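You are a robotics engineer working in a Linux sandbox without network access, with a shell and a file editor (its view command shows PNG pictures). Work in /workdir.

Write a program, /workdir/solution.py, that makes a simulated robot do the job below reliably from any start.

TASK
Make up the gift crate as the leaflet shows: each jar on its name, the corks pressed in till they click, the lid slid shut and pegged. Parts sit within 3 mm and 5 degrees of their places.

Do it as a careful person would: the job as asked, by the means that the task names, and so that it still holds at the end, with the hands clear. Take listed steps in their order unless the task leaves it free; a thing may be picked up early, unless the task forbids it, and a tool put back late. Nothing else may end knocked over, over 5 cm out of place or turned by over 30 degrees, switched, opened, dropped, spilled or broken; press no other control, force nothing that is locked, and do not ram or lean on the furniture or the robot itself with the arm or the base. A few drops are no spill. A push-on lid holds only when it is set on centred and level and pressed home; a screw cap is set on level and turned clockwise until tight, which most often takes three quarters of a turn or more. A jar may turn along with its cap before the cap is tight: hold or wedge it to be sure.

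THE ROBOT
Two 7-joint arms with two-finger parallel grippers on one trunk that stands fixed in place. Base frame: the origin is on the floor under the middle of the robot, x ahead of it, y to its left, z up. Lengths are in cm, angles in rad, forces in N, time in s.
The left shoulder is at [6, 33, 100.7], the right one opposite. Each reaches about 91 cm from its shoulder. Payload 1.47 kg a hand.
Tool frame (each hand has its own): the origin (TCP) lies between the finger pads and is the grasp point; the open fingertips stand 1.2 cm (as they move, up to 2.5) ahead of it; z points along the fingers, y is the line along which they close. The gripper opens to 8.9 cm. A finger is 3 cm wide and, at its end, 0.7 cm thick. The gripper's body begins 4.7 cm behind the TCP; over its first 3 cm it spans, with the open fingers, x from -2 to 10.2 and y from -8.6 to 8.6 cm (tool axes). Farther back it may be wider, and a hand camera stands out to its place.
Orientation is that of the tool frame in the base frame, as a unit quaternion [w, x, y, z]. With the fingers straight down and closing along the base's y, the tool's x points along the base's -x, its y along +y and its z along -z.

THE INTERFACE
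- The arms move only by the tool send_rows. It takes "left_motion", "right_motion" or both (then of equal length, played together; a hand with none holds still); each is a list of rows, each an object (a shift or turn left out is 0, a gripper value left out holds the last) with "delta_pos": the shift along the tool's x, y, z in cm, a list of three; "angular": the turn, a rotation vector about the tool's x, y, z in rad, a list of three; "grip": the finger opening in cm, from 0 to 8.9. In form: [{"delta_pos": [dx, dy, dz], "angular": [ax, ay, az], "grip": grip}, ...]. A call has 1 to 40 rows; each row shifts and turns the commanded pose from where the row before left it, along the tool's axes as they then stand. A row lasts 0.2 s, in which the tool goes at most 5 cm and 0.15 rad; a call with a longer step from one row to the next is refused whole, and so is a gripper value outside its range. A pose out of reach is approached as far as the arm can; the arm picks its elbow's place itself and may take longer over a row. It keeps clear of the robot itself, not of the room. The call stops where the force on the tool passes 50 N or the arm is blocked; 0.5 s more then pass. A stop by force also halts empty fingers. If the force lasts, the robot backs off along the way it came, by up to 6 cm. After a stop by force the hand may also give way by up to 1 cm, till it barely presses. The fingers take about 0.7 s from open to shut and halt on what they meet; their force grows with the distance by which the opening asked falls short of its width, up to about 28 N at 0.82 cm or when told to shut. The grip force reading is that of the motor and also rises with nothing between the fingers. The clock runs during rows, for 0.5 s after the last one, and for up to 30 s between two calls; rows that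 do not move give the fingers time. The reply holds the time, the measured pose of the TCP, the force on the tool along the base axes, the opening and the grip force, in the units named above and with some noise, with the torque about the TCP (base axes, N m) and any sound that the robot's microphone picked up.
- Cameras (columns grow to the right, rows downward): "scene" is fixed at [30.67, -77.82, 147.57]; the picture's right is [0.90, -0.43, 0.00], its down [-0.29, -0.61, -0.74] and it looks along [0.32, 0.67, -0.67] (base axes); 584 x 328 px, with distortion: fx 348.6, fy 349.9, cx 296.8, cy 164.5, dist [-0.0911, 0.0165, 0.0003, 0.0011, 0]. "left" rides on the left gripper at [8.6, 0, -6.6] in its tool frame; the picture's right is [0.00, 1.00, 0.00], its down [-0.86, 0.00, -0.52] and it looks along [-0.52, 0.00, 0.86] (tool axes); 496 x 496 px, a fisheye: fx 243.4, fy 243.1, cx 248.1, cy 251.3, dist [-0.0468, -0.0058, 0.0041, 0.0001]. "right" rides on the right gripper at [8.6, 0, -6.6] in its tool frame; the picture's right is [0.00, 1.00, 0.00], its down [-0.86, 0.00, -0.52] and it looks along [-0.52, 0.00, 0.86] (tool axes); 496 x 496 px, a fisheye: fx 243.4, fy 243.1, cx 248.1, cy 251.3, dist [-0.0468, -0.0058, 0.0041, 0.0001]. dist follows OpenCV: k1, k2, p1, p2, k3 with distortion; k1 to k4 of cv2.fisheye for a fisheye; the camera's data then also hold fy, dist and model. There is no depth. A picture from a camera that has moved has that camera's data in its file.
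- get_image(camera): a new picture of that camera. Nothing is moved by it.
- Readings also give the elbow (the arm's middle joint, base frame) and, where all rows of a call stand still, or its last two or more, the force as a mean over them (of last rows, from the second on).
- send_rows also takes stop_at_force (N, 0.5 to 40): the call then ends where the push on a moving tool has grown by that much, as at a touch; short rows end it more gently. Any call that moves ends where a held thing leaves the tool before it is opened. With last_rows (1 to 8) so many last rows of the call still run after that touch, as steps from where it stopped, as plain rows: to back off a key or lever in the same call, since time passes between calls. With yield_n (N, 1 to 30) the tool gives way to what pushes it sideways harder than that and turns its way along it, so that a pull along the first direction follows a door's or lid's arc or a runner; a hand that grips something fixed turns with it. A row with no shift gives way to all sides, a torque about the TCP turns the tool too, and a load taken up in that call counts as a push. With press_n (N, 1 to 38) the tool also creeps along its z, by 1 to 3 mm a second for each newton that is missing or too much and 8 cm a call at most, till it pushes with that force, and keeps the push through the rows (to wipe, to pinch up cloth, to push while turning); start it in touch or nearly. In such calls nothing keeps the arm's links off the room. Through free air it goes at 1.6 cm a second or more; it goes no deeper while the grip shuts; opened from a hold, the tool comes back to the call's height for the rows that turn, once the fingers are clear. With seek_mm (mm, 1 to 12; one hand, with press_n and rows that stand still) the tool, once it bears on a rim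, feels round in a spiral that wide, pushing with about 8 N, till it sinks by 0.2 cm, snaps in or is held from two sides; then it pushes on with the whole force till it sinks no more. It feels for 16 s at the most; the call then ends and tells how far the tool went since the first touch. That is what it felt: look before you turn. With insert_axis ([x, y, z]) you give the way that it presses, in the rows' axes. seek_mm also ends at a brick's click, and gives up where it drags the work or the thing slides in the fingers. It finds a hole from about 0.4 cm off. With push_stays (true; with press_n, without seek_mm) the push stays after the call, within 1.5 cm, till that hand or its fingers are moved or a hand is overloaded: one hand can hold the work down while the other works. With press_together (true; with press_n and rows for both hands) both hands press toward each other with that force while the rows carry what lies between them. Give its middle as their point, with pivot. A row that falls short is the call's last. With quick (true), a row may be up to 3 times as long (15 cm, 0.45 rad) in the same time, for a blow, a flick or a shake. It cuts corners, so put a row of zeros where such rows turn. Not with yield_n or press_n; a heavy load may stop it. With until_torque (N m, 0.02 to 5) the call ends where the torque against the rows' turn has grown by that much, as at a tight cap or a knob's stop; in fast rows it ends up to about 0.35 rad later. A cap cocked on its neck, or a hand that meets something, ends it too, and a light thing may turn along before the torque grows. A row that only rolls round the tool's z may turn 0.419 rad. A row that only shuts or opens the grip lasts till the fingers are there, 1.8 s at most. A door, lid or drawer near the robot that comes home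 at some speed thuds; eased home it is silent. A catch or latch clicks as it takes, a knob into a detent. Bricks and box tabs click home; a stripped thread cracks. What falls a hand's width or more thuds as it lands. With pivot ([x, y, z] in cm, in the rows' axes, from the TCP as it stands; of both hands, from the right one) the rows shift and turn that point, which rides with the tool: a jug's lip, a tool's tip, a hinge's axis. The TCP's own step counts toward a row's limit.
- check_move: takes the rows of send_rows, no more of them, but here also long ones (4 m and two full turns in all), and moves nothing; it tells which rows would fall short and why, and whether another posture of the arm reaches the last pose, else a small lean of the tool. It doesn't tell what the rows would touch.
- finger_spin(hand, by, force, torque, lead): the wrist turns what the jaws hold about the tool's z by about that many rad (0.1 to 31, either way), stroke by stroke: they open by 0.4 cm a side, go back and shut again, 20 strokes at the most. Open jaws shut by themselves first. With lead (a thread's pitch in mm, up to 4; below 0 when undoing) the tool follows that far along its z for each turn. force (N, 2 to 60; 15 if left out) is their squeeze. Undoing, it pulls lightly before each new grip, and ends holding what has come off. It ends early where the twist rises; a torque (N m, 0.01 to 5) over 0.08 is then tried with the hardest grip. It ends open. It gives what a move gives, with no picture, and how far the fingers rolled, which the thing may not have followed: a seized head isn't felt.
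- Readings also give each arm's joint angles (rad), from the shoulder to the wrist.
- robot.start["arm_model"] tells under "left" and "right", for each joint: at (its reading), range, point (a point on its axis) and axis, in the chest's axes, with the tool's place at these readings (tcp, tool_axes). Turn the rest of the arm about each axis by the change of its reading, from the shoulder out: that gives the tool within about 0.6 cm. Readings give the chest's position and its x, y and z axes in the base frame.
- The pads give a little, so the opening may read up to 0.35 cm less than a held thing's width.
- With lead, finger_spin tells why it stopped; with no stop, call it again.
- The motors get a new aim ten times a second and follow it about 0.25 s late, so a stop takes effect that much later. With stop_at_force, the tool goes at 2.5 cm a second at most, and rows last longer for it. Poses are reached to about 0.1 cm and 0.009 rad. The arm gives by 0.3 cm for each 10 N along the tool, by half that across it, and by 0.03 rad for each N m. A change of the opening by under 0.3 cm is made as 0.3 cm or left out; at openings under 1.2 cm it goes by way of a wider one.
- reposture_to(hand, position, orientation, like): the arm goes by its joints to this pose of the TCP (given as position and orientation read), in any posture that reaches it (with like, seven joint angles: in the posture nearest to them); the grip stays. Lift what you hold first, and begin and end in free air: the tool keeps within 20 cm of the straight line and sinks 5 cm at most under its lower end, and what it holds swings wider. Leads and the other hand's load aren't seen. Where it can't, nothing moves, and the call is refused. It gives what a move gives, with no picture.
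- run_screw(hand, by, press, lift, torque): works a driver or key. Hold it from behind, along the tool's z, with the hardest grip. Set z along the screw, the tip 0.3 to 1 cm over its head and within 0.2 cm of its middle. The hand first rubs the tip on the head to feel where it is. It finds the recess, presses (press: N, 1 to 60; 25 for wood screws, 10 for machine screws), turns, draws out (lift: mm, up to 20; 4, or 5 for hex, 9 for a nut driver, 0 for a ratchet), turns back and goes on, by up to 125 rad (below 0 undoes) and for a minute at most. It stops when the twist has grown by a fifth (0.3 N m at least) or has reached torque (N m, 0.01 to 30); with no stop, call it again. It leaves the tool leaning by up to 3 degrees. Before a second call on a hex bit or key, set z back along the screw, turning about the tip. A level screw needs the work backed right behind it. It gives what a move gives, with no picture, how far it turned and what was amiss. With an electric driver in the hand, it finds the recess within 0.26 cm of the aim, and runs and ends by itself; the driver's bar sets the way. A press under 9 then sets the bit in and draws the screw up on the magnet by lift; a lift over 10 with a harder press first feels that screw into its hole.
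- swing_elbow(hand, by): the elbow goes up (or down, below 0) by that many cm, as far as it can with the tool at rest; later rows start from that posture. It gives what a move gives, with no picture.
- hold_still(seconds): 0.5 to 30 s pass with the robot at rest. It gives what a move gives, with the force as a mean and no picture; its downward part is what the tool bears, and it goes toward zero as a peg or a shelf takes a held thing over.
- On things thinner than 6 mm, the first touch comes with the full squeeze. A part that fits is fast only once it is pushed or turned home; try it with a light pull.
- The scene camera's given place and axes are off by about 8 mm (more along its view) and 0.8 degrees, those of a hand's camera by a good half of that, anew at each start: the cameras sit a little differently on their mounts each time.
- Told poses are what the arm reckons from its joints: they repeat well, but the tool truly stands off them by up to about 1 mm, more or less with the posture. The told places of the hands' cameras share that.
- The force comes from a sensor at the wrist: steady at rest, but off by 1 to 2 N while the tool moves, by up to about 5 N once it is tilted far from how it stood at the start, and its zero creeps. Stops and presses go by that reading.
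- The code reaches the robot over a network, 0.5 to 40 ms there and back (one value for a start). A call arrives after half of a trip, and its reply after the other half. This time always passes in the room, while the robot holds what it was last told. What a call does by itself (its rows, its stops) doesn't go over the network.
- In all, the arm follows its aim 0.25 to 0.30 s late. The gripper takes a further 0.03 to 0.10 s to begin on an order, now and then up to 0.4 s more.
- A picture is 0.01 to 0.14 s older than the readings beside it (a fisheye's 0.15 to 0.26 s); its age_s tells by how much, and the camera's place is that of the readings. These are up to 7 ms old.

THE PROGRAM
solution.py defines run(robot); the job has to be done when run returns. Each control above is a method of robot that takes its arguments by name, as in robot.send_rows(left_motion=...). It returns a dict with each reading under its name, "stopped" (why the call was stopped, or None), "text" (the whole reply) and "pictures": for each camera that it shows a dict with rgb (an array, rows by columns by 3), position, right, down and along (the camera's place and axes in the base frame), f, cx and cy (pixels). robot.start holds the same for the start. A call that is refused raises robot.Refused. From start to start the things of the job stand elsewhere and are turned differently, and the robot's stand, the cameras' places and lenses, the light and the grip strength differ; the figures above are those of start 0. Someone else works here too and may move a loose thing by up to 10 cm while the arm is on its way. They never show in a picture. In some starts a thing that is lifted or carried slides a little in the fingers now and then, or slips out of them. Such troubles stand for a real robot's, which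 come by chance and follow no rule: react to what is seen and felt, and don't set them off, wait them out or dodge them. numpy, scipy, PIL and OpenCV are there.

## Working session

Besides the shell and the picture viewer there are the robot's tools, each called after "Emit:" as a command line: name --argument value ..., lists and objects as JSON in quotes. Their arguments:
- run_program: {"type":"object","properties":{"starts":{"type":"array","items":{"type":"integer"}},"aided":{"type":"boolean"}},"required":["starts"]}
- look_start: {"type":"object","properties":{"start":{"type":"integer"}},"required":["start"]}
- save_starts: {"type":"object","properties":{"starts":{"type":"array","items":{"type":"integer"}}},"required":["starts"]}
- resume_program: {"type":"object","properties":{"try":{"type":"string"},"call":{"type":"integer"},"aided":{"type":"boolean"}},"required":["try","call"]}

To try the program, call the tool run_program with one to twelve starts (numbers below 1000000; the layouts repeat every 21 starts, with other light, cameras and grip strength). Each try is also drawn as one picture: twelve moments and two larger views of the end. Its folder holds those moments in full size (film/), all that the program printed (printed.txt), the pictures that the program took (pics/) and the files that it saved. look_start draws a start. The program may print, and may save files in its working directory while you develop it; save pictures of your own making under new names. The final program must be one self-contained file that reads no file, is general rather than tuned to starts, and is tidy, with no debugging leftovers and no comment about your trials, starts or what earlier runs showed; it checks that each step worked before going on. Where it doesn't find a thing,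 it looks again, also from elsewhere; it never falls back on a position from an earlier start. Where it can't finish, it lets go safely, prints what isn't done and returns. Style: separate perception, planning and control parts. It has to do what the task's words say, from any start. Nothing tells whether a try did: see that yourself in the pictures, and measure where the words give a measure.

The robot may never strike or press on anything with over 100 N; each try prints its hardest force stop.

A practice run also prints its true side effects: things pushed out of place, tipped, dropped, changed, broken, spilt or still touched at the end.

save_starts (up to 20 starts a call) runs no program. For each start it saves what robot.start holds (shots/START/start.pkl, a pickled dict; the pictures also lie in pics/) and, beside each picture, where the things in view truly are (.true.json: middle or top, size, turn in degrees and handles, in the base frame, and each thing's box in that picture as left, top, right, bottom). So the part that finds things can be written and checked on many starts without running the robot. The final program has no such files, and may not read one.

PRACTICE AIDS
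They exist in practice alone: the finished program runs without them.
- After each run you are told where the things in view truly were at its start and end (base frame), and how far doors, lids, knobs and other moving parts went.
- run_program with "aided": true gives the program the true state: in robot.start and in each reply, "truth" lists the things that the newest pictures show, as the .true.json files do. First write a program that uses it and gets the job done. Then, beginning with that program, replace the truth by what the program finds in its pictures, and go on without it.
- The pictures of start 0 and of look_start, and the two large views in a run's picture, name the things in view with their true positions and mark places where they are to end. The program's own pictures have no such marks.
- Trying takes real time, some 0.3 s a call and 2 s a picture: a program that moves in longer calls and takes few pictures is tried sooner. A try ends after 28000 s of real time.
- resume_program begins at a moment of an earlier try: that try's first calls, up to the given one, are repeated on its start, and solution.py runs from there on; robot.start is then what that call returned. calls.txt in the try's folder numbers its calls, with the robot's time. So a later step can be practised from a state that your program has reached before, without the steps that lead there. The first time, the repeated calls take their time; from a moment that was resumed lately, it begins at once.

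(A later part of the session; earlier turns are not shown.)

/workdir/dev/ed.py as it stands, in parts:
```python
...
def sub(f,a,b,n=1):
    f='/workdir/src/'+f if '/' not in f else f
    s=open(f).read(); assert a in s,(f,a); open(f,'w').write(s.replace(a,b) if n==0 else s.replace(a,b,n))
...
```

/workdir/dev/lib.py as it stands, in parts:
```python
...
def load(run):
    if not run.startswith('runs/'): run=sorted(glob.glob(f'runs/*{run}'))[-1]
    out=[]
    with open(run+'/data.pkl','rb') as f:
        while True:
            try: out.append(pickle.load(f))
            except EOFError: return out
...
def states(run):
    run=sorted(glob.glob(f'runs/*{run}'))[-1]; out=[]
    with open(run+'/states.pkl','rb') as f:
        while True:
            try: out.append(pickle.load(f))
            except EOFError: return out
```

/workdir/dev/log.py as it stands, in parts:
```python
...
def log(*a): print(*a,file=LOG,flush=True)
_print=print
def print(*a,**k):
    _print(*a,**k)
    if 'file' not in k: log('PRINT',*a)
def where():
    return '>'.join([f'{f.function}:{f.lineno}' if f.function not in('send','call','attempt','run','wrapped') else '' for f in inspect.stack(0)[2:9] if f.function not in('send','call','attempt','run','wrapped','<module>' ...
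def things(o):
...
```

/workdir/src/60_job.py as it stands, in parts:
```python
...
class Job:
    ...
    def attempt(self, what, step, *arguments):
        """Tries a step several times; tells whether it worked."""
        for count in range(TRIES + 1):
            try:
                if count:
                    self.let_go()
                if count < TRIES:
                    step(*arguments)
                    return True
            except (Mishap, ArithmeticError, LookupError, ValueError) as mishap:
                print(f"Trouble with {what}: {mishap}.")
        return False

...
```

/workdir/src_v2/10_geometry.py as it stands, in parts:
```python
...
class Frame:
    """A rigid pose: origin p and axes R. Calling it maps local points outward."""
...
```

Emit:
run_program --starts '[84,85,86,87,88,89,90,91,92,93,94,95]' --aided true

```text
start 84: the program ran to its end; ended at 1474 s after 675 calls; force stops 0; side effects: none; picture: runs/031_start84/film.png
truly, at the start (base frame, cm): gift crate middle [72.2, -6.0, 77.7], turned -101.0 degrees; long divider middle [53.6, -8.5, 76.2], turned -85.0 degrees; short divider middle [58.5, -25.5, 76.2], turned -6.0 degrees; short divider middle [58.1, -29.8, 76.2], turned -6.0 degrees; short divider middle [57.7, -34.2, 76.2], turned -6.0 degrees; pesto jar middle [78.1, 38.9, 76.6], turned -59.0 degrees; olive jar middle [84.9, 29.3, 76.6], turned -82.0 degrees; pepper jar middle [78.2, 22.2, 76.6], turned -71.0 degrees; honey jar middle [78.7, 13.4, 76.6], turned -77.0 degrees; salt jar middle [71.1, 37.9, 76.1], turned -102.0 degrees; chilli jar middle [68.9, 28.4, 76.1], turned -93.0 degrees; juniper jar middle [69.3, 21.7, 76.1], turned -102.0 degrees; saffron jar middle [66.6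, 13.8, 76.1], turned -99.0 degrees; sliding lid middle [76.0, -37.8, 75.0], turned -83.0 degrees; lid peg middle [54.4, -46.2, 76.6], turned -98.0 degrees; lid peg middle [58.3, -46.7, 76.6], turned -98.0 degrees
truly, at the end (base frame, cm): gift crate middle [69.3, -4.4, 77.7], turned -97.0 degrees; sliding lid middle [69.2, -4.8, 81.4], turned -97.0 degrees; lid peg middle [63.7, -17.0, 81.5], turned -83.0 degrees; lid peg middle [71.6, -18.0, 81.4], turned -83.0 degrees; peg block middle [56.3, -46.5, 75.3], turned -10.0 degrees; divider rack middle [58.1, -29.8, 74.8], turned -5.0 degrees; divider rest middle [53.6, -8.5, 74.8], turned -85.0 degrees
Trouble with the long divider: the long divider slipped out of the fingers.
Trouble with the pepper jar: the pepper jar or a neighbour has moved.
Trouble with the lid: the lid slipped out of the fingers.
The crate is made up.
VERDICT jars 8 max 0.14 lid,pegs [ 0.8 -0.1  7.4] [13.6 -4.   7.5] [13.6  3.9  7.4]
cpu 161 pics 155 calls 674

start 85: the program ran to its end; ended at 768 s after 360 calls; force stops 0; side effects: none; picture: runs/031_start85/film.png
truly, at the start (base frame, cm): gift crate middle [71.7, -4.4, 77.7], turned -91.0 degrees; long divider middle [54.5, -3.1, 76.2], turned -84.0 degrees; short divider middle [56.9, -29.2, 76.2], turned 2.0 degrees; short divider middle [57.0, -33.6, 76.2], turned 2.0 degrees; short divider middle [57.2, -38.0, 76.2], turned 2.0 degrees; pesto jar middle [82.6, 34.7, 76.6], turned -65.0 degrees; olive jar middle [85.7, 21.8, 76.6], turned -64.0 degrees; pepper jar middle [78.4, 24.1, 76.6], turned -97.0 degrees; honey jar middle [74.9, 15.7, 76.6], turned -105.0 degrees; salt jar middle [73.9, 33.4, 76.1], turned -101.0 degrees; chilli jar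 middle [66.7, 28.6, 76.1], turned -97.0 degrees; juniper jar middle [65.9, 21.0, 76.1], turned -94.0 degrees; saffron jar middle [67.3, 14.6, 76.1], turned -106.0 degrees; sliding lid middle [72.8, -37.4, 75.0], turned -92.0 degrees; lid peg middle [55.6, -49.2, 76.6], turned -89.0 degrees; lid peg middle [59.6, -49.1, 76.6], turned -89.0 degrees
truly, at the end (base frame, cm): gift crate middle [71.8, -4.4, 77.7], turned -91.0 degrees; long divider middle [71.8, -4.0, 76.4], turned -91.0 degrees; short divider middle [71.7, -10.4, 76.4], turned -1.0 degrees; short divider middle [71.8, 2.4, 76.4], turned -1.0 degrees; short divider middle [71.8, -4.0, 76.4], turned -1.0 degrees; pesto jar middle [75.2, 5.5, 77.2], turned -66.0 degrees; olive jar middle [75.0, -0.9, 77.2], turned -73.0 degrees; pepper jar middle [75.0, -7.3, 77.2], turned -112.0 degrees; honey jar middle [74.7, -13.6, 77.2], turned -135.0 degrees; salt jar middle [68.7, 5.6, 76.7], turned -148.0 degrees; chilli jar middle [68.6, -0.7, 76.7], turned -99.0 degrees; juniper jar middle [68.4, -7.2, 76.7], turned -114.0 degrees; saffron jar middle [67.3, 14.6, 76.1], turned -106.0 degrees; sliding lid middle [72.8, -37.4, 75.0], turned -92.0 degrees; lid peg middle [55.6, -49.2, 76.6], turned -89.0 degrees; lid peg middle [59.6, -49.1, 76.6], turned -89.0 degrees
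Trouble with the juniper jar: the juniper jar or a neighbour has moved.
FAILED AttributeError("'NoneType' object has no attribute 'middle'") fit_standing call 359
VERDICT jars 8 max 28.17 lid,pegs [33.4  1.6  1. ] [ 45.5 -15.4   2.6] [ 45.3 -11.4   2.6]
cpu 99 pics 90 calls 359

start 86: the program ran to its end; ended at 1712 s after 836 calls; force stops 1, the hardest at 50 N; side effects: none; picture: runs/031_start86/film.png
truly, at the start (base frame, cm): gift crate middle [72.5, -3.6, 77.7], turned -93.0 degrees; long divider middle [58.7, -8.4, 76.2], turned -97.0 degrees; short divider middle [56.8, -27.2, 76.2], turned -1.0 degrees; short divider middle [56.8, -31.6, 76.2], turned -1.0 degrees; short divider middle [56.7, -36.0, 76.2], turned -1.0 degrees; pesto jar middle [75.0, 36.5, 76.6], turned -95.0 degrees; olive jar middle [76.2, 29.1, 76.6], turned -81.0 degrees; pepper jar middle [82.5, 23.6, 76.6], turned -93.0 degrees; honey jar middle [74.3, 20.1, 76.6], turned -79.0 degrees; salt jar middle [67.6, 38.8, 76.1], turned -78.0 degrees; chilli jar middle [67.4, 29.4, 76.1], turned -78.0 degrees; juniper jar middle [66.8, 22.9, 76.1], turned -86.0 degrees; saffron jar middle [65.8, 15.5, 76.1], turned -106.0 degrees; sliding lid middle [75.1, -39.4, 75.0], turned -87.0 degrees; lid peg middle [55.5, -47.3, 76.6], turned -106.0 degrees; lid peg middle [59.3, -48.4, 76.6], turned -106.0 degrees
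truly, at the end (base frame, cm): gift crate middle [72.5, -2.2, 77.7], turned -89.0 degrees; sliding lid middle [72.5, -2.6, 81.4], turned -90.0 degrees; lid peg middle [76.6, -15.3, 81.5], turned -91.0 degrees; lid peg middle [68.6, -15.4, 81.5], turned -90.0 degrees; peg block middle [57.4, -47.8, 75.3], turned -16.0 degrees; divider rack middle [56.8, -31.8, 74.8], turned -1.0 degrees; divider rest middle [58.8, -8.4, 74.8], turned -97.0 degrees
Trouble with the chilli jar's cork: the chilli jar is not seen in its cell.
Trouble with the chilli jar's cork: the cork does not enter the chilli jar.
Trouble with the saffron jar's cork: the right arm was stopped.
The crate is made up.
VERDICT jars 8 max 0.17 lid,pegs [ 0.8 -0.   7.4] [13.6  3.9  7.5] [13.5 -4.1  7.5]
cpu 122 pics 170 calls 835

start 87: the program ran to its end; ended at 671 s after 324 calls; force stops 0; side effects: taster juniper is still touched; picture: runs/031_start87/film.png
truly, at the start (base frame, cm): gift crate middle [71.7, -4.9, 77.7], turned -105.0 degrees; long divider middle [54.2, -2.1, 76.2], turned -82.0 degrees; short divider middle [57.6, -27.5, 76.2], turned 3.0 degrees; short divider middle [57.8, -31.9, 76.2], turned 3.0 degrees; short divider middle [58.1, -36.3, 76.2], turned 3.0 degrees; pesto jar middle [83.9, 26.5, 76.6], turned -113.0 degrees; olive jar middle [83.4, 19.2, 76.6], turned -78.0 degrees; pepper jar middle [76.6, 23.5, 76.6], turned -87.0 degrees; honey jar middle [76.5, 16.3, 76.6], turned -83.0 degrees; salt jar middle [76.3, 38.5, 76.1], turned -74.0 degrees; chilli jar middle [67.0, 29.0, 76.1], turned -117.0 degrees; juniper jar middle [69.4, 21.2, 76.1], turned -99.0 degrees; saffron jar middle [66.1, 14.7, 76.1], turned -90.0 degrees; sliding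 lid middle [77.0, -39.4, 75.0], turned -89.0 degrees; lid peg middle [54.1, -47.3, 76.6], turned -120.0 degrees; lid peg middle [57.6, -49.3, 76.6], turned -120.0 degrees
truly, at the end (base frame, cm): gift crate middle [69.9, -4.8, 77.7], turned -96.0 degrees; long divider middle [70.0, -4.3, 76.4], turned -96.0 degrees; short divider middle [70.8, 2.0, 76.4], turned -6.0 degrees; short divider middle [69.3, -10.7, 76.4], turned -6.0 degrees; short divider middle [70.0, -4.3, 76.4], turned -6.0 degrees; pesto jar middle [74.3, 4.7, 77.2], turned -120.0 degrees; olive jar middle [73.4, -1.5, 77.2], turned -84.0 degrees; pepper jar middle [72.8, -7.8, 77.2], turned -93.0 degrees; honey jar middle [72.1, -14.2, 77.2], turned -120.0 degrees; salt jar middle [67.9, 5.5, 76.7], turned -78.0 degrees; chilli jar middle [67.1, -0.8, 76.7], turned -122.0 degrees; juniper jar middle [66.3, -7.3, 84.7], turned -98.0 degrees; saffron jar middle [66.1, 14.7, 76.1], turned -90.0 degrees; sliding lid middle [77.0, -39.4, 75.0], turned -89.0 degrees; lid peg middle [54.1, -47.3, 76.6], turned -120.0 degrees; lid peg middle [57.6, -49.3, 76.6], turned -120.0 degrees
FAILED AttributeError("'NoneType' object has no attribute 'middle'") fit_standing call 323
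VERDICT jars 8 max 28.32 lid,pegs [34.1 10.7  1. ] [ 44.3 -11.3   2.6] [45.9 -7.6  2.6]
cpu 60 pics 77 calls 323

start 88: the program ran to its end; ended at 1238 s after 599 calls; force stops 0; side effects: none; picture: runs/031_start88/film.png
truly, at the start (base frame, cm): gift crate middle [72.3, -4.8, 77.7], turned -91.0 degrees; long divider middle [60.5, -5.9, 76.2], turned -91.0 degrees; short divider middle [58.0, -24.3, 76.2], turned -2.0 degrees; short divider middle [57.9, -28.7, 76.2], turned -2.0 degrees; short divider middle [57.7, -33.1, 76.2], turned -2.0 degrees; pesto jar middle [77.4, 36.2, 76.6], turned -70.0 degrees; olive jar middle [77.7, 28.9, 76.6], turned -84.0 degrees; pepper jar middle [74.8, 22.3, 76.6], turned -76.0 degrees; honey jar middle [80.4, 14.8, 76.6], turned -84.0 degrees; salt jar middle [66.3, 37.9, 76.1], turned -86.0 degrees; chilli jar middle [66.2, 29.1, 76.1], turned -86.0 degrees; juniper jar middle [66.6, 21.4, 76.1], turned -93.0 degrees; saffron jar middle [73.3, 13.6, 76.1], turned -87.0 degrees; sliding lid middle [81.3, -39.0, 75.0], turned -95.0 degrees; lid peg middle [57.5, -48.9, 76.6], turned -80.0 degrees; lid peg middle [61.4, -48.2, 76.6], turned -80.0 degrees
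truly, at the end (base frame, cm): gift crate middle [72.4, -4.9, 77.7], turned -82.0 degrees; long divider middle [72.4, -4.5, 76.4], turned -82.0 degrees; short divider middle [73.3, -10.8, 76.4], turned 8.0 degrees; short divider middle [72.4, -4.4, 76.4], turned 8.0 degrees; short divider middle [71.5, 1.9, 76.4], turned 8.0 degrees; pesto jar middle [74.2, 5.5, 77.2], turned -58.0 degrees; olive jar middle [75.1, -0.9, 77.2], turned -98.0 degrees; pepper jar middle [76.1, -7.2, 77.2], turned -74.0 degrees; salt jar middle [68.0, 4.5, 76.7], turned -122.0 degrees; chilli jar middle [68.8, -1.8, 76.7], turned -77.0 degrees; juniper jar middle [69.8, -8.0, 76.7], turned -106.0 degrees; sliding lid middle [75.0, -23.7, 81.3], turned -82.0 degrees; lid peg middle [57.5, -48.9, 76.6], turned -80.0 degrees; lid peg middle [61.4, -48.2, 76.6], turned -80.0 degrees; cork middle [69.8, -8.0, 79.0], turned -100.0 degrees; cork middle [68.8, -1.8, 79.0], turned -99.0 degrees
Trouble with the lid: the crate has moved.
Trouble with the lid: the lid is not in its grooves.
Trouble with the lid: the lid is not in its grooves.
Trouble with the lid: the lid is not in its grooves.
Trouble with the lid: the lid is not in its grooves.
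Trouble with the lid: the lid is not in its grooves.
Not done: the lid, peg 1, peg 2.
VERDICT jars 8 max 0.24 lid,pegs [19.4 -0.   7.3] [ 41.9 -20.9   2.6] [ 41.7 -16.9   2.6]
cpu 105 pics 132 calls 598

start 89: the program ran to its end; ended at 727 s after 355 calls; force stops 0; side effects: none; picture: runs/031_start89/film.png
truly, at the start (base frame, cm): gift crate middle [75.6, -3.9, 77.7], turned -97.0 degrees; long divider middle [60.1, -8.1, 76.2], turned -87.0 degrees; short divider middle [56.9, -25.4, 76.2], turned 4.0 degrees; short divider middle [57.2, -29.8, 76.2], turned 4.0 degrees; short divider middle [57.6, -34.2, 76.2], turned 4.0 degrees; pesto jar middle [86.4, 38.4, 76.6], turned -77.0 degrees; olive jar middle [77.4, 33.0, 76.6], turned -88.0 degrees; pepper jar middle [83.4, 20.0, 76.6], turned -81.0 degrees; honey jar middle [74.2, 19.2, 76.6], turned -101.0 degrees; salt jar middle [76.8, 39.5, 76.1], turned -106.0 degrees; chilli jar middle [66.5, 33.7, 76.1], turned -95.0 degrees; juniper jar middle [67.4, 21.7, 76.1], turned -66.0 degrees; saffron jar middle [66.1, 15.2, 76.1], turned -93.0 degrees; sliding lid middle [72.9, -39.4, 75.0], turned -90.0 degrees; lid peg middle [58.3, -50.4, 76.6], turned -81.0 degrees; lid peg middle [62.2, -49.8, 76.6], turned -81.0 degrees
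truly, at the end (base frame, cm): gift crate middle [71.7, -2.5, 77.7], turned -88.0 degrees; long divider middle [71.7, -2.1, 76.4], turned -88.0 degrees; short divider middle [71.7, -2.1, 76.4], turned 2.0 degrees; short divider middle [72.0, -8.5, 76.4], turned 2.0 degrees; short divider middle [71.4, 4.3, 76.4], turned 2.0 degrees; pesto jar middle [74.5, 7.6, 77.2], turned -75.0 degrees; olive jar middle [74.7, 1.2, 77.2], turned -100.0 degrees; pepper jar middle [75.0, -5.3, 77.2], turned -86.0 degrees; honey jar middle [75.2, -11.6, 77.2], turned -129.0 degrees; salt jar middle [68.2, 7.3, 76.7], turned -106.0 degrees; chilli jar middle [68.3, 0.9, 76.7], turned -93.0 degrees; juniper jar middle [68.6, -5.5, 76.7], turned -48.0 degrees; saffron jar middle [66.1, 15.2, 76.1], turned -93.0 degrees; sliding lid middle [72.9, -39.4, 75.0], turned -90.0 degrees; lid peg middle [58.3, -50.4, 76.6], turned -81.0 degrees; cork middle [63.7, 40.5, 75.0], turned -79.0 degrees
FAILED AttributeError("'NoneType' object has no attribute 'middle'") fit_standing call 354
VERDICT jars 8 max 27.14 lid,pegs [37.3 -0.1  1. ] [ 47.8 -15.1   2.6]
cpu 62 pics 82 calls 354

start 90: the program ran to its end; ended at 728 s after 346 calls; force stops 0; side effects: taster saffron is still touched; picture: runs/031_start90/film.png
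truly, at the start (base frame, cm): gift crate middle [70.8, -3.1, 77.7], turned -90.0 degrees; long divider middle [55.8, -3.3, 76.2], turned -101.0 degrees; short divider middle [58.5, -28.4, 76.2], turned 0.0 degrees; short divider middle [58.5, -32.8, 76.2], turned 0.0 degrees; short divider middle [58.4, -37.2, 76.2], turned 0.0 degrees; pesto jar middle [86.0, 28.1, 76.6], turned -114.0 degrees; olive jar middle [78.7, 32.9, 76.6], turned -116.0 degrees; pepper jar middle [85.7, 18.1, 76.6], turned -81.0 degrees; honey jar middle [74.7, 19.3, 76.6], turned -69.0 degrees; salt jar middle [67.9, 38.2, 76.1], turned -110.0 degrees; chilli jar middle [67.1, 29.2, 76.1], turned -63.0 degrees; juniper jar middle [74.5, 26.1, 76.1], turned -83.0 degrees; saffron jar middle [67.2, 19.8, 76.1], turned -85.0 degrees; sliding lid middle [73.6, -37.1, 75.0], turned -91.0 degrees; lid peg middle [56.1, -49.4, 76.6], turned -80.0 degrees; lid peg middle [60.0, -48.7, 76.6], turned -80.0 degrees
truly, at the end (base frame, cm): gift crate middle [70.7, -3.1, 77.7], turned -90.0 degrees; long divider middle [70.7, -2.7, 76.4], turned -90.0 degrees; short divider middle [70.7, 3.7, 76.4], turned 0.0 degrees; short divider middle [70.7, -2.7, 76.4], turned 0.0 degrees; short divider middle [70.7, -9.1, 76.4], turned 0.0 degrees; pesto jar middle [73.9, 6.8, 77.2], turned -114.0 degrees; olive jar middle [73.8, 0.5, 77.2], turned -131.0 degrees; pepper jar middle [73.9, -5.9, 77.2], turned -89.0 degrees; honey jar middle [73.9, -12.4, 77.2], turned -106.0 degrees; salt jar middle [67.4, 6.9, 76.7], turned -152.0 degrees; chilli jar middle [67.5, 0.4, 76.7], turned -64.0 degrees; juniper jar middle [67.5, -5.9, 76.7], turned -82.0 degrees; saffron jar middle [67.5, -12.2, 84.8],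 turned -55.0 degrees; sliding lid middle [73.6, -37.1, 75.0], turned -91.0 degrees; cork middle [53.8, 29.6, 75.0], turned -104.0 degrees; cork middle [59.8, 29.0, 75.0], turned -90.0 degrees
FAILED AttributeError("'NoneType' object has no attribute 'middle'") fit_standing call 345
VERDICT jars 8 max 0.10 lid,pegs [34.4  2.9  1. ]
cpu 81 pics 81 calls 345

start 91: the program ran to its end; ended at 1578 s after 757 calls; force stops 0; side effects: none; picture: runs/031_start91/film.png
truly, at the start (base frame, cm): gift crate middle [71.5, -3.6, 77.7], turned -85.0 degrees; long divider middle [55.9, -1.8, 76.2], turned -91.0 degrees; short divider middle [58.0, -28.8, 76.2], turned 1.0 degrees; short divider middle [58.1, -33.2, 76.2], turned 1.0 degrees; short divider middle [58.2, -37.6, 76.2], turned 1.0 degrees; pesto jar middle [75.4, 39.2, 76.6], turned -124.0 degrees; olive jar middle [78.6, 29.4, 76.6], turned -56.0 degrees; pepper jar middle [79.3, 21.2, 76.6], turned -88.0 degrees; honey jar middle [78.5, 15.2, 76.6], turned -98.0 degrees; salt jar middle [66.9, 37.6, 76.1], turned -96.0 degrees; chilli jar middle [71.0, 30.8, 76.1], turned -103.0 degrees; juniper jar middle [70.7, 21.7, 76.1], turned -77.0 degrees; saffron jar middle [70.1, 15.5, 76.1], turned -88.0 degrees; sliding lid middle [75.2, -40.4, 75.0], turned -94.0 degrees; lid peg middle [55.6, -47.0, 76.6], turned -59.0 degrees; lid peg middle [59.0, -45.0, 76.6], turned -59.0 degrees
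truly, at the end (base frame, cm): gift crate middle [69.4, -7.9, 77.7], turned -83.0 degrees; long divider middle [69.3, -7.6, 76.4], turned -83.0 degrees; short divider middle [70.2, -13.9, 76.4], turned 7.0 degrees; short divider middle [68.5, -1.2, 76.4], turned 7.0 degrees; short divider middle [69.4, -7.6, 76.4], turned 7.0 degrees; pesto jar middle [71.3, 2.3, 77.2], turned -117.0 degrees; olive jar middle [72.1, -3.9, 77.2], turned -71.0 degrees; pepper jar middle [72.9, -10.2, 77.2], turned -149.0 degrees; honey jar middle [73.7, -16.6, 77.2], turned -121.0 degrees; salt jar middle [65.2, 1.5, 76.7], turned -134.0 degrees; chilli jar middle [65.9, -4.7, 76.7], turned -97.0 degrees; juniper jar middle [66.9, -11.2, 76.7], turned -132.0 degrees; saffron jar middle [67.3, -17.7, 76.7], turned -45.0 degrees; sliding lid middle [75.2, -40.4, 75.0], turned -94.0 degrees; lid peg middle [55.6, -47.0, 76.6], turned -59.0 degrees; lid peg middle [59.0, -45.0, 76.6], turned -59.0 degrees
Trouble with calibrating the right camera: the crate moved between the views.
Trouble with the saffron jar's cork: the cork does not enter the saffron jar.
Trouble with the saffron jar's cork: the cork does not enter the saffron jar.
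Trouble with the saffron jar's cork: the cork does not enter the saffron jar.
Trouble with the saffron jar's cork: the cork does not enter the saffron jar.
Trouble with the saffron jar's cork: the cork does not enter the saffron jar.
Trouble with the saffron jar's cork: the cork does not enter the saffron jar.
Not done: the saffron jar's cork, the last check of the jars, the lid, peg 1, peg 2.
VERDICT jars 8 max 0.36 lid,pegs [33.4  1.8  1. ] [ 37.5 -18.5   2.6] [ 36.  -14.8   2.6]
cpu 121 pics 157 calls 756

start 92: the program ran to its end; ended at 801 s after 370 calls; force stops 0; side effects: none; picture: runs/031_start92/film.png
truly, at the start (base frame, cm): gift crate middle [72.2, -4.2, 77.7], turned -88.0 degrees; long divider middle [57.1, -9.1, 76.2], turned -67.0 degrees; short divider middle [58.1, -27.1, 76.2], turned -2.0 degrees; short divider middle [57.9, -31.5, 76.2], turned -2.0 degrees; short divider middle [57.7, -35.9, 76.2], turned -2.0 degrees; pesto jar middle [83.6, 35.3, 76.6], turned -98.0 degrees; olive jar middle [74.6, 33.8, 76.6], turned -97.0 degrees; pepper jar middle [77.9, 26.2, 76.6], turned -77.0 degrees; honey jar middle [74.6, 17.8, 76.6], turned -63.0 degrees; salt jar middle [67.2, 40.8, 76.1], turned -112.0 degrees; chilli jar middle [67.0, 30.6, 76.1], turned -108.0 degrees; juniper jar middle [67.4, 22.0, 76.1], turned -91.0 degrees; saffron jar middle [66.3, 14.7, 76.1], turned -109.0 degrees; sliding lid middle [74.1, -38.1, 75.0], turned -90.0 degrees; lid peg middle [57.2, -48.8, 76.6], turned -68.0 degrees; lid peg middle [60.9, -47.3, 76.6], turned -68.0 degrees
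truly, at the end (base frame, cm): gift crate middle [72.1, -4.4, 77.7], turned -83.0 degrees; long divider middle [72.1, -4.0, 76.4], turned -83.0 degrees; short divider middle [72.1, -4.0, 76.4], turned 6.0 degrees; short divider middle [71.4, 2.4, 76.4], turned 7.0 degrees; short divider middle [72.9, -10.3, 76.4], turned 7.0 degrees; pesto jar middle [74.2, 6.0, 77.2], turned -46.0 degrees; olive jar middle [74.8, -0.4, 77.2], turned -113.0 degrees; pepper jar middle [75.7, -6.8, 77.2], turned -94.0 degrees; honey jar middle [76.3, -13.1, 77.2], turned -88.0 degrees; salt jar middle [67.8, 5.2, 76.7], turned -148.0 degrees; chilli jar middle [68.6, -1.2, 76.7], turned -101.0 degrees; juniper jar middle [69.3, -7.5, 76.7], turned -105.0 degrees; saffron jar middle [70.0, -13.9, 76.7], turned -80.0 degrees; sliding lid middle [74.1, -38.1, 75.0], turned -90.0 degrees; lid peg middle [57.2, -48.8, 76.6], turned -68.0 degrees; lid peg middle [60.9, -47.3, 76.6], turned -68.0 degrees
FAILED AttributeError("'NoneType' object has no attribute 'middle'") fit_standing call 369
VERDICT jars 8 max 0.17 lid,pegs [34.1 -2.1  1. ] [ 42.7 -20.2   2.6] [ 41.6 -16.3   2.6]
cpu 85 pics 85 calls 369

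start 93: the program ran to its end; ended at 1501 s after 704 calls; force stops 0; side effects: none; picture: runs/031_start93/film.png
truly, at the start (base frame, cm): gift crate middle [70.4, -4.8, 77.7], turned -87.0 degrees; long divider middle [57.7, -2.9, 76.2], turned -88.0 degrees; short divider middle [57.7, -28.3, 76.2], turned 3.0 degrees; short divider middle [57.9, -32.7, 76.2], turned 3.0 degrees; short divider middle [58.1, -37.1, 76.2], turned 3.0 degrees; pesto jar middle [76.9, 40.9, 76.6], turned -105.0 degrees; olive jar middle [82.0, 28.9, 76.6], turned -123.0 degrees; pepper jar middle [75.1, 23.7, 76.6], turned -99.0 degrees; honey jar middle [77.8, 16.4, 76.6], turned -63.0 degrees; salt jar middle [69.6, 37.1, 76.1], turned -99.0 degrees; chilli jar middle [70.2, 30.1, 76.1], turned -88.0 degrees; juniper jar middle [65.9, 22.9, 76.1], turned -74.0 degrees; saffron jar middle [70.5, 14.3, 76.1], turned -97.0 degrees; sliding lid middle [77.0, -38.3, 75.0], turned -90.0 degrees; lid peg middle [53.4, -43.8, 76.6], turned -92.0 degrees; lid peg middle [57.4, -43.9, 76.6], turned -92.0 degrees
truly, at the end (base frame, cm): gift crate middle [70.4, -4.7, 77.7], turned -87.0 degrees; long divider middle [70.3, -4.3, 76.4], turned -87.0 degrees; short divider middle [70.4, -4.3, 76.4], turned 3.0 degrees; short divider middle [70.0, 2.1, 76.4], turned 3.0 degrees; short divider middle [70.7, -10.7, 76.4], turned 3.0 degrees; pesto jar middle [73.0, 5.4, 77.2], turned -99.0 degrees; olive jar middle [73.2, -0.9, 77.2], turned -131.0 degrees; pepper jar middle [73.7, -7.4, 77.2], turned -103.0 degrees; honey jar middle [74.0, -13.7, 77.2], turned -89.0 degrees; salt jar middle [66.6, 5.0, 76.7], turned -147.0 degrees; chilli jar middle [67.1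, -1.3, 76.7], turned -83.0 degrees; juniper jar middle [67.4, -7.7, 76.7], turned -88.0 degrees; saffron jar middle [67.6, -14.3, 76.7], turned -41.0 degrees; sliding lid middle [77.0, -38.3, 75.0], turned -90.0 degrees; lid peg middle [53.4, -43.8, 76.6], turned -92.0 degrees; lid peg middle [57.4, -43.9, 76.6], turned -92.0 degrees
Trouble with the chilli jar: the chilli jar slipped out of the fingers.
Trouble with the saffron jar's cork: the cork does not enter the saffron jar.
Trouble with the last check of the jars: the saffron jar is not seen in its cell.
Trouble with the last check of the jars: the saffron jar is not seen in its cell.
Trouble with the last check of the jars: the saffron jar is not seen in its cell.
Trouble with the last check of the jars: the saffron jar is not seen in its cell.
Trouble with the last check of the jars: the saffron jar is not seen in its cell.
Trouble with the last check of the jars: the saffron jar is not seen in its cell.
Not done: the last check of the jars, the lid, peg 1, peg 2.
VERDICT jars 8 max 0.26 lid,pegs [34.3  4.8  1. ] [ 38.6 -19.    2.6] [ 38.9 -15.    2.6]
cpu 128 pics 156 calls 703

start 94: the program ran to its end; ended at 775 s after 363 calls; force stops 0; side effects: taster saffron cork is still touched; picture: runs/031_start94/film.png
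truly, at the start (base frame, cm): gift crate middle [72.0, -4.6, 77.7], turned -93.0 degrees; long divider middle [54.4, -8.2, 76.2], turned -98.0 degrees; short divider middle [57.0, -27.6, 76.2], turned 4.0 degrees; short divider middle [57.3, -32.0, 76.2], turned 4.0 degrees; short divider middle [57.6, -36.4, 76.2], turned 4.0 degrees; pesto jar middle [83.4, 34.5, 76.6], turned -68.0 degrees; olive jar middle [82.5, 20.8, 76.6], turned -70.0 degrees; pepper jar middle [75.4, 26.7, 76.6], turned -86.0 degrees; honey jar middle [88.0, 12.6, 76.6], turned -124.0 degrees; salt jar middle [70.3, 38.3, 76.1], turned -119.0 degrees; chilli jar middle [68.7, 28.8, 76.1], turned -74.0 degrees; juniper jar middle [65.9, 21.8, 76.1], turned -70.0 degrees; saffron jar middle [72.7, 19.4, 76.1], turned -107.0 degrees; sliding lid middle [77.1, -37.0, 75.0], turned -89.0 degrees; lid peg middle [57.6, -43.9, 76.6], turned -79.0 degrees; lid peg middle [61.5, -43.1, 76.6], turned -79.0 degrees
truly, at the end (base frame, cm): gift crate middle [70.0, -4.7, 77.7], turned -93.0 degrees; long divider middle [70.0, -4.3, 76.4], turned -93.0 degrees; short divider middle [69.7, -10.6, 76.4], turned -3.0 degrees; short divider middle [70.0, -4.2, 76.4], turned -3.0 degrees; short divider middle [70.4, 2.2, 76.4], turned -3.0 degrees; pesto jar middle [73.8, 5.2, 77.2], turned -71.0 degrees; olive jar middle [73.3, -1.2, 77.2], turned -73.0 degrees; pepper jar middle [73.0, -7.6, 77.2], turned -105.0 degrees; honey jar middle [72.6, -14.0, 77.2], turned -158.0 degrees; salt jar middle [67.4, 5.5, 76.7], turned -166.0 degrees; chilli jar middle [67.0, -0.8, 76.7], turned -74.0 degrees; juniper jar middle [66.7, -7.2, 76.7], turned -68.0 degrees; saffron jar middle [66.3, -13.6, 76.7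], turned -70.0 degrees; sliding lid middle [77.1, -37.0, 75.0], turned -89.0 degrees; lid peg middle [57.6, -43.9, 76.6], turned -79.0 degrees; lid peg middle [61.5, -43.1, 76.6], turned -79.0 degrees
FAILED AttributeError("'NoneType' object has no attribute 'middle'") fit_standing call 362
VERDICT jars 8 max 0.14 lid,pegs [32.3  8.8  1. ] [ 40.2 -10.3   2.6] [39.2 -6.5  2.6]
cpu 85 pics 87 calls 362

start 95: the program ran to its end; ended at 726 s after 343 calls; force stops 0; side effects: taster saffron cork is still touched; picture: runs/031_start95/film.png
truly, at the start (base frame, cm): gift crate middle [69.1, -4.4, 77.7], turned -87.0 degrees; long divider middle [56.1, -1.2, 76.2], turned -86.0 degrees; short divider middle [58.3, -26.7, 76.2], turned -6.0 degrees; short divider middle [57.8, -31.0, 76.2], turned -6.0 degrees; short divider middle [57.3, -35.4, 76.2], turned -6.0 degrees; pesto jar middle [88.0, 38.1, 76.6], turned -77.0 degrees; olive jar middle [81.8, 31.0, 76.6], turned -72.0 degrees; pepper jar middle [84.7, 23.6, 76.6], turned -118.0 degrees; honey jar middle [76.4, 15.6, 76.6], turned -73.0 degrees; salt jar middle [74.7, 40.9, 76.1], turned -104.0 degrees; chilli jar middle [68.2, 32.8, 76.1], turned -91.0 degrees; juniper jar middle [72.1, 24.5, 76.1], turned -91.0 degrees; saffron jar middle [68.2, 16.2, 76.1], turned -114.0 degrees; sliding lid middle [75.8, -37.0, 75.0], turned -96.0 degrees; lid peg middle [57.7, -43.0, 76.6], turned -109.0 degrees; lid peg middle [61.5, -44.3, 76.6], turned -109.0 degrees
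truly, at the end (base frame, cm): gift crate middle [69.2, -4.7, 77.7], turned -87.0 degrees; long divider middle [69.2, -4.3, 76.4], turned -87.0 degrees; short divider middle [69.2, -4.3, 76.4], turned 2.0 degrees; short divider middle [68.9, 2.2, 76.4], turned 3.0 degrees; short divider middle [69.5, -10.7, 76.4], turned 3.0 degrees; pesto jar middle [71.9, 5.5, 77.2], turned -29.0 degrees; olive jar middle [72.2, -0.8, 77.2], turned -85.0 degrees; pepper jar middle [72.6, -7.3, 77.2], turned -131.0 degrees; honey jar middle [72.9, -13.6, 77.2], turned -100.0 degrees; salt jar middle [65.6, 5.2, 76.7], turned -114.0 degrees; chilli jar middle [65.9, -1.2, 76.7], turned -88.0 degrees; juniper jar middle [66.1, -7.6, 76.7], turned -88.0 degrees; saffron jar middle [66.5, -14.0, 76.7], turned -91.0 degrees; sliding lid middle [75.8, -37.0, 75.0], turned -96.0 degrees; lid peg middle [57.7, -43.0, 76.6], turned -109.0 degrees; lid peg middle [61.5, -44.3, 76.6], turned -109.0 degrees
FAILED AttributeError("'NoneType' object has no attribute 'middle'") fit_standing call 342
VERDICT jars 8 max 0.14 lid,pegs [33.   4.9  1. ] [ 38.  -13.5   2.6] [39.5 -9.8  2.6]
cpu 82 pics 83 calls 342
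```

```bash
cd /workdir; sed -n '/^def fit_standing/,/^def fit_held/p' src/30_perception.py; sed -n '/^def snap/,/^def /p' src/30_perception.py; tail -32 runs/031_start85/log.txt | cut -c1-220 | grep -v "^TRUTH"
```

```text
def fit_standing(view, shape, frame, reach, blockers=()):
    """Fits a thing that rests on something level, within about `reach` of the frame."""
    if frame.tilt > 0.01 and shape is not LID:
        return Fit([view], shape, frame, [(0, 0.3), (1, 0.3), (5, 0.03)], blockers, (4, 2),
                   Frame(frame(shape.sketch.middle)), shape.silhouette)
    if shape.round:
        frame = snap(view, shape.contours, frame, Frame(frame.p), [(0, reach, 0.07), (1, reach, 0.07)], blockers)
        return Fit([view], shape, frame, sliding(shape), blockers, (2, 2))
    starts = [frame]
    if shape in (CRATE, LID):    # their long sides fit just as well when they are off lengthwise
        slid = snap(view, shape.contours, frame, frame, [(0, 2.1, 0.07)], blockers)
        starts = [slid] if np.linalg.norm(slid.p - frame.p) < 0.2 else [frame, slid]
    return max((Fit([view], shape, start, sliding(shape), blockers) for start in starts), key=lambda fit: fit.count)


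def fit_held(view, shape, frame, tool, blockers):
def snap(view, contours, frame, about, spans, blockers=()):
    """Tries a grid of shifts and turns, and gives the pose that lays the contours on the sharpest edges.

    A span is (axis, reach, step): axes 0-2 shift and 3-5 turn, along and about `about`.
    """
    traces = [contour.trace(frame.local(view.eye.p), 0.3) for contour in contours]
    points, ways = (np.vstack(column) for column in zip(*traces))
    seen = view.sees(frame(points), blockers)
    if seen.sum() < 8:
        return frame
    points, ways = frame(points[seen]), ways[seen] @ frame.R.T
    normals = unit(view.project(points + 0.02 * ways) - view.project(points))[:, ::-1] * (1, -1)
    axes, reaches, _ = (list(column) for column in zip(*spans))
    grid = np.array(list(product(*(np.arange(-reach, 1.01 * reach, step) for _, reach, step in spans))))
    steps = np.zeros((len(grid), 6))
    steps[:, axes] = grid
    scores = []
    for part in np.array_split(steps, 1 + len(steps) // 4000):
        pixels = view.project(about(turned(about.local(points), turn(part[:, 3:])) + part[:, None, :3]))
        inner, outer = (view.lookup(view.smooth, pixels + side * normals) for side in (-1.0, 1.0))
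        sharpness = np.linalg.norm(inner - outer, axis=-1) / ((inner + outer).mean(-1) + 80)
        scores.append(np.minimum(sharpness, 0.1 + 0.1 * sharpness).mean(1))
    best = (np.concatenate(scores) * (1 - 0.1 * ((grid / reaches) ** 2).sum(1))).argmax()
    return about.nudged(steps[best]) @ about.inverse() @ frame


class Fit:
    """A shape's pose fitted to the edges in views, moving only along the given freedoms.

    A freedom is (axis, spread): axes 0-2 shift and 3-5 turn it, about and along `about`.
    """

    def __init__(self, views, shape, frame, freedoms, blockers=(), reaches=(9, 5, 3, 2), about=None, contours=None):
        about = about or Frame(frame.p)
        axes, spreads = (np.array(column) for column in zip(*freedoms))
        rest = about.inverse() @ frame

        def posed(x):
            step = np.zeros(6)
            step[axes] = x
            return about.nudged(step) @ rest

        def residuals(x):
            pose = posed(x)
            return np.concatenate([m.misses(pose) * m.weights for m in matches] + [x / spreads])

        x = np.zeros(len(axes))
        for reach in reaches:
            matches = [Matches(view, shape, posed(x), reach, blockers, contours) for view in views]
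            result = least_squares(residuals, x, loss="cauchy", f_scale=max(0.6, reach / 4), x_scale=spreads / 10,
                                   max_nfev=15)
            x = result.x
        self.frame = posed(x)
        agreeing = np.concatenate([m.agreeing(self.frame) for m in matches])
        self.count = int(agreeing.sum())
        self.share = self.count / max(len(agreeing), 1)
        rows = result.jac[np.r_[agreeing, np.ones(len(axes), bool)]]
        self.doubt = np.sqrt(np.diag(np.linalg.pinv(rows.T @ rows)))


def sliding(shape):
#357 PIC 87 r centre_jar:2316>measure_jar:2252>look_at:1894>look:1889 
Traceback (most recent call last):
  File "solution.py", line 2600, in run
    try: EXPERIMENT[0](job) if EXPERIMENT[0] else job.run()
                                                  ~~~~~~~^^
  File "solution.py", line 2476, in run
    while steps and self.attempt(*steps[0]):
                    ~~~~~~~~~~~~^^^^^^^^^^^
  File "solution.py", line 2580, in attempt
    return Job.attempt(s,what,step,*a)
           ~~~~~~~~~~~^^^^^^^^^^^^^^^^
  File "solution.py", line 2468, in attempt
    step(*arguments)
    ~~~~^^^^^^^^^^^^
  File "solution.py", line 2316, in centre_jar
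    top = self.measure_jar(jar)
  File "solution.py", line 2253, in measure_jar
    if not scene.track(view, self.crate):
           ~~~~~~~~~~~^^^^^^^^^^^^^^^^^^
  File "solution.py", line 1183, in track
    fit = fit_standing(view, thing.shape, thing.frame, reach, blockers)
  File "solution.py", line 798, in fit_standing
    Frame(frame(shape.sketch.middle)), shape.silhouette)
                ^^^^^^^^^^^^^^^^^^^
AttributeError: 'NoneType' object has no attribute 'middle'

#358 PIC 88 l _run_module_as_main:203 
#359 PIC 89 r _run_module_as_main:203 
PRINT FAILED AttributeError("'NoneType' object has no attribute 'middle'") fit_standing call 359
PRINT VERDICT jars 8 max 28.17 lid,pegs [33.4  1.6  1. ] [ 45.5 -15.4   2.6] [ 45.3 -11.4   2.6]
PRINT cpu 99 pics 90 calls 359
```

```bash
cd /workdir; python3 - <<'E'
import pickle,numpy as np
for r in ('031_start85','031_start91','031_start93','031_start88','031_start86','031_start84'):
    f=open(f'runs/{r}/states.pkl','rb'); out=[]
    while True:
        try: d=pickle.load(f)
        except EOFError: break
        R=d['state']['things'][0][1][1]; out.append('%d:%.0e'%(d['step'],np.abs(R@R.T-np.eye(3)).max()))
    print(r,out[::4],out[-1])
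E
sed -n '/^class Frame/,/^class Solid/p' src/10_geometry.py
```

```text
031_start85 ['0:0e+00', '4:5e-19', '8:1e-13', '12:2e-10', '16:2e-08', '20:1e-05', '23:1e-03'] 23:1e-03
031_start91 ['0:0e+00', '3:3e-18', '7:3e-14', '11:2e-11', '15:1e-07', '19:1e-05', '23:9e-04', '27:2e-02', '31:2e-02', '32:2e-02', '32:2e-02'] 32:2e-02
031_start93 ['0:0e+00', '4:3e-18', '8:1e-12', '12:2e-09', '16:6e-07', '20:5e-05', '23:4e-03', '27:2e-13', '31:2e-11', '34:4e-07', '38:3e-05', '41:2e-02', '41:2e-02'] 41:2e-02
031_start88 ['0:0e+00', '4:2e-16', '8:5e-13', '12:2e-14', '16:2e-12', '20:1e-10', '24:1e-08', '28:9e-07', '32:7e-05', '36:6e-03', '40:2e-02', '43:2e-02', '43:2e-02'] 43:2e-02
031_start86 ['0:0e+00', '4:1e-16', '8:1e-13', '12:3e-10', '16:6e-08', '20:5e-06', '24:1e-03', '28:3e-02', '30:2e-13', '33:2e-09', '37:1e-07', '41:8e-04', '45:3e-15'] 45:3e-15
031_start84 ['0:0e+00', '4:1e-17', '7:6e-14', '11:5e-11', '14:3e-08', '18:8e-06', '22:7e-04', '26:2e-02', '30:2e-02', '34:6e-02', '38:2e-14', '42:2e-11', '45:4e-08'] 45:4e-08
class Frame:
    """A rigid pose: origin p and axes R. Calling it maps local points outward."""

    def __init__(self, p=(0.0, 0.0, 0.0), R=None):
        self.p = np.array(p, float)
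        self.R = np.eye(3) if R is None else np.array(R, float)

    @staticmethod
    def upright(x, y, z, yaw=0.0):
        return Frame((x, y, z), turn_z(yaw))

    def __call__(self, points):
        return np.asarray(points, float) @ self.R.T + self.p

    def __matmul__(self, other):
        return Frame(self(other.p), self.R @ other.R)

    def local(self, points):
        return (np.asarray(points, float) - self.p) @ self.R

    def inverse(self):
        return Frame(-self.p @ self.R, self.R.T)

    def shifted(self, vector):
        return Frame(self.p + vector, self.R)

    def raised(self, height):
        return self.shifted(UP * height)

    def nudged(self, step):
        """The frame after a shift step[:3] and a turn step[3:6] in its own axes."""
        return self @ Frame(step[:3], turn(step[3:6]))

    @property
    def yaw(self):
        return heading(self.R[:, 0])

    @property
    def tilt(self):
        return float(np.arccos(np.clip(self.R[2, 2], -1.0, 1.0)))


class Solid:
```

```bash
cd /workdir; python3 - <<'E'
exec(open('dev/ed.py').read())
sub('10_geometry.py','''        return Frame(-self.p @ self.R, self.R.T)
''','''        undo = np.linalg.inv(self.R)    # the transpose would let rounding errors grow from fit to fit
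        return Frame(-undo @ self.p, undo)
''')
sub('60_job.py','''            except (Mishap, ArithmeticError, LookupError, ValueError) as mishap:
''','''            except Exception as mishap:    # whatever it is, the hands have to be cleared
''')
sub('dev/log.py','''    if 'file' not in k: log('PRINT',*a)
''','''    if 'file' not in k: log('PRINT',*a)
    if sys.exc_info()[0] not in (None,Mishap): log('ERROR',traceback.format_exc()); _print('BUG',sys.exc_info()[0].__name__)
''')
sub('dev/log.py','import pickle,','import sys,pickle,')
E
dev/b.sh log
cat dev/lib.py | head -40
```

```text
import glob,pickle,time,sys
for _f in sorted(glob.glob('/workdir/src/*.py')): exec(compile(open(_f).read(),_f,'exec'))
np.set_printoptions(precision=3,suppress=True,linewidth=170)
def mkview(d,err=np.zeros(6)): return View(d['pic'],d['read'][d['side']+'_position'],d['read'][d['side']+'_grip_width'],err)
def truth(d,name):
    T=d['truth'] if isinstance(d['truth'],list) else d['truth']['things']
    return [t for t in T if t['name']==name]
def draw(view,items,scale=2,blockers=(),mask=False,crop=None):
    im=cv2.resize(np.clip(view.rgb*1.3,0,255).astype(np.uint8),None,fx=scale,fy=scale,interpolation=cv2.INTER_CUBIC)
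    pts=[]
    for shape,frame in items:
        m=Matches(view,shape,frame,2,blockers); ok=m.agreeing(frame); uv=(view.project(frame(m.points))+0.5)*scale-0.5; pts.append(uv)
        for p,o in zip(uv,ok): cv2.circle(im,tuple(np.round(p*8).astype(int)),8,(0,255,0) if o else (255,0,255),-1,cv2.LINE_AA,3)
    if mask:
        for s in gripper_solids(view.opening):
            c=s.placed(view.tool).corners()
            for i in range(8):
                for j in (1,2,4):
                    if not i&j: cv2.polylines(im,[np.round((view.project(line(c[i],c[i|j],0.5))+.5)*scale).astype(np.int32)],False,(0,255,255),1)
    if crop is not None:
        c=np.round((view.project(crop[0])+.5)*scale).astype(int); r=crop[1]
        im=np.pad(im,((r,r),(r,r),(0,0)))[max(c[1],0):max(c[1],0)+2*r,max(c[0],0):max(c[0],0)+2*r]
    return im
def sheet(f,ims,cols):
    H=max(i.shape[0] for i in ims);W=max(i.shape[1] for i in ims)
    ims=[np.pad(i,((0,H-i.shape[0]),(0,W-i.shape[1]),(0,0))) for i in ims]
    while len(ims)%cols: ims.append(ims[0]*0)
    cv2.imwrite(f,np.ascontiguousarray(np.vstack([np.hstack(ims[j:j+cols]) for j in range(0,len(ims),cols)])[...,::-1]))
def load(run):
    if not run.startswith('runs/'): run=sorted(glob.glob(f'runs/*{run}'))[-1]
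    out=[]
    with open(run+'/data.pkl','rb') as f:
        while True:
            try: out.append(pickle.load(f))
            except EOFError: return out
def V(d):
    pic=dict(d['pic']); pic['rgb']=cv2.imdecode(pic['rgb'],1); return View(pic,d['p'],d['opening'],d['err'])
def shape_of(n): return {'crate':CRATE,'cork':CORK,'lid':LID,'long divider':LONG_DIVIDER,'short divider':SHORT_DIVIDER,'peg':PEG}.get(n) or JARS[n.split()[0]]
def S(d):
    sc=Scene(); st=d.get('state')
```

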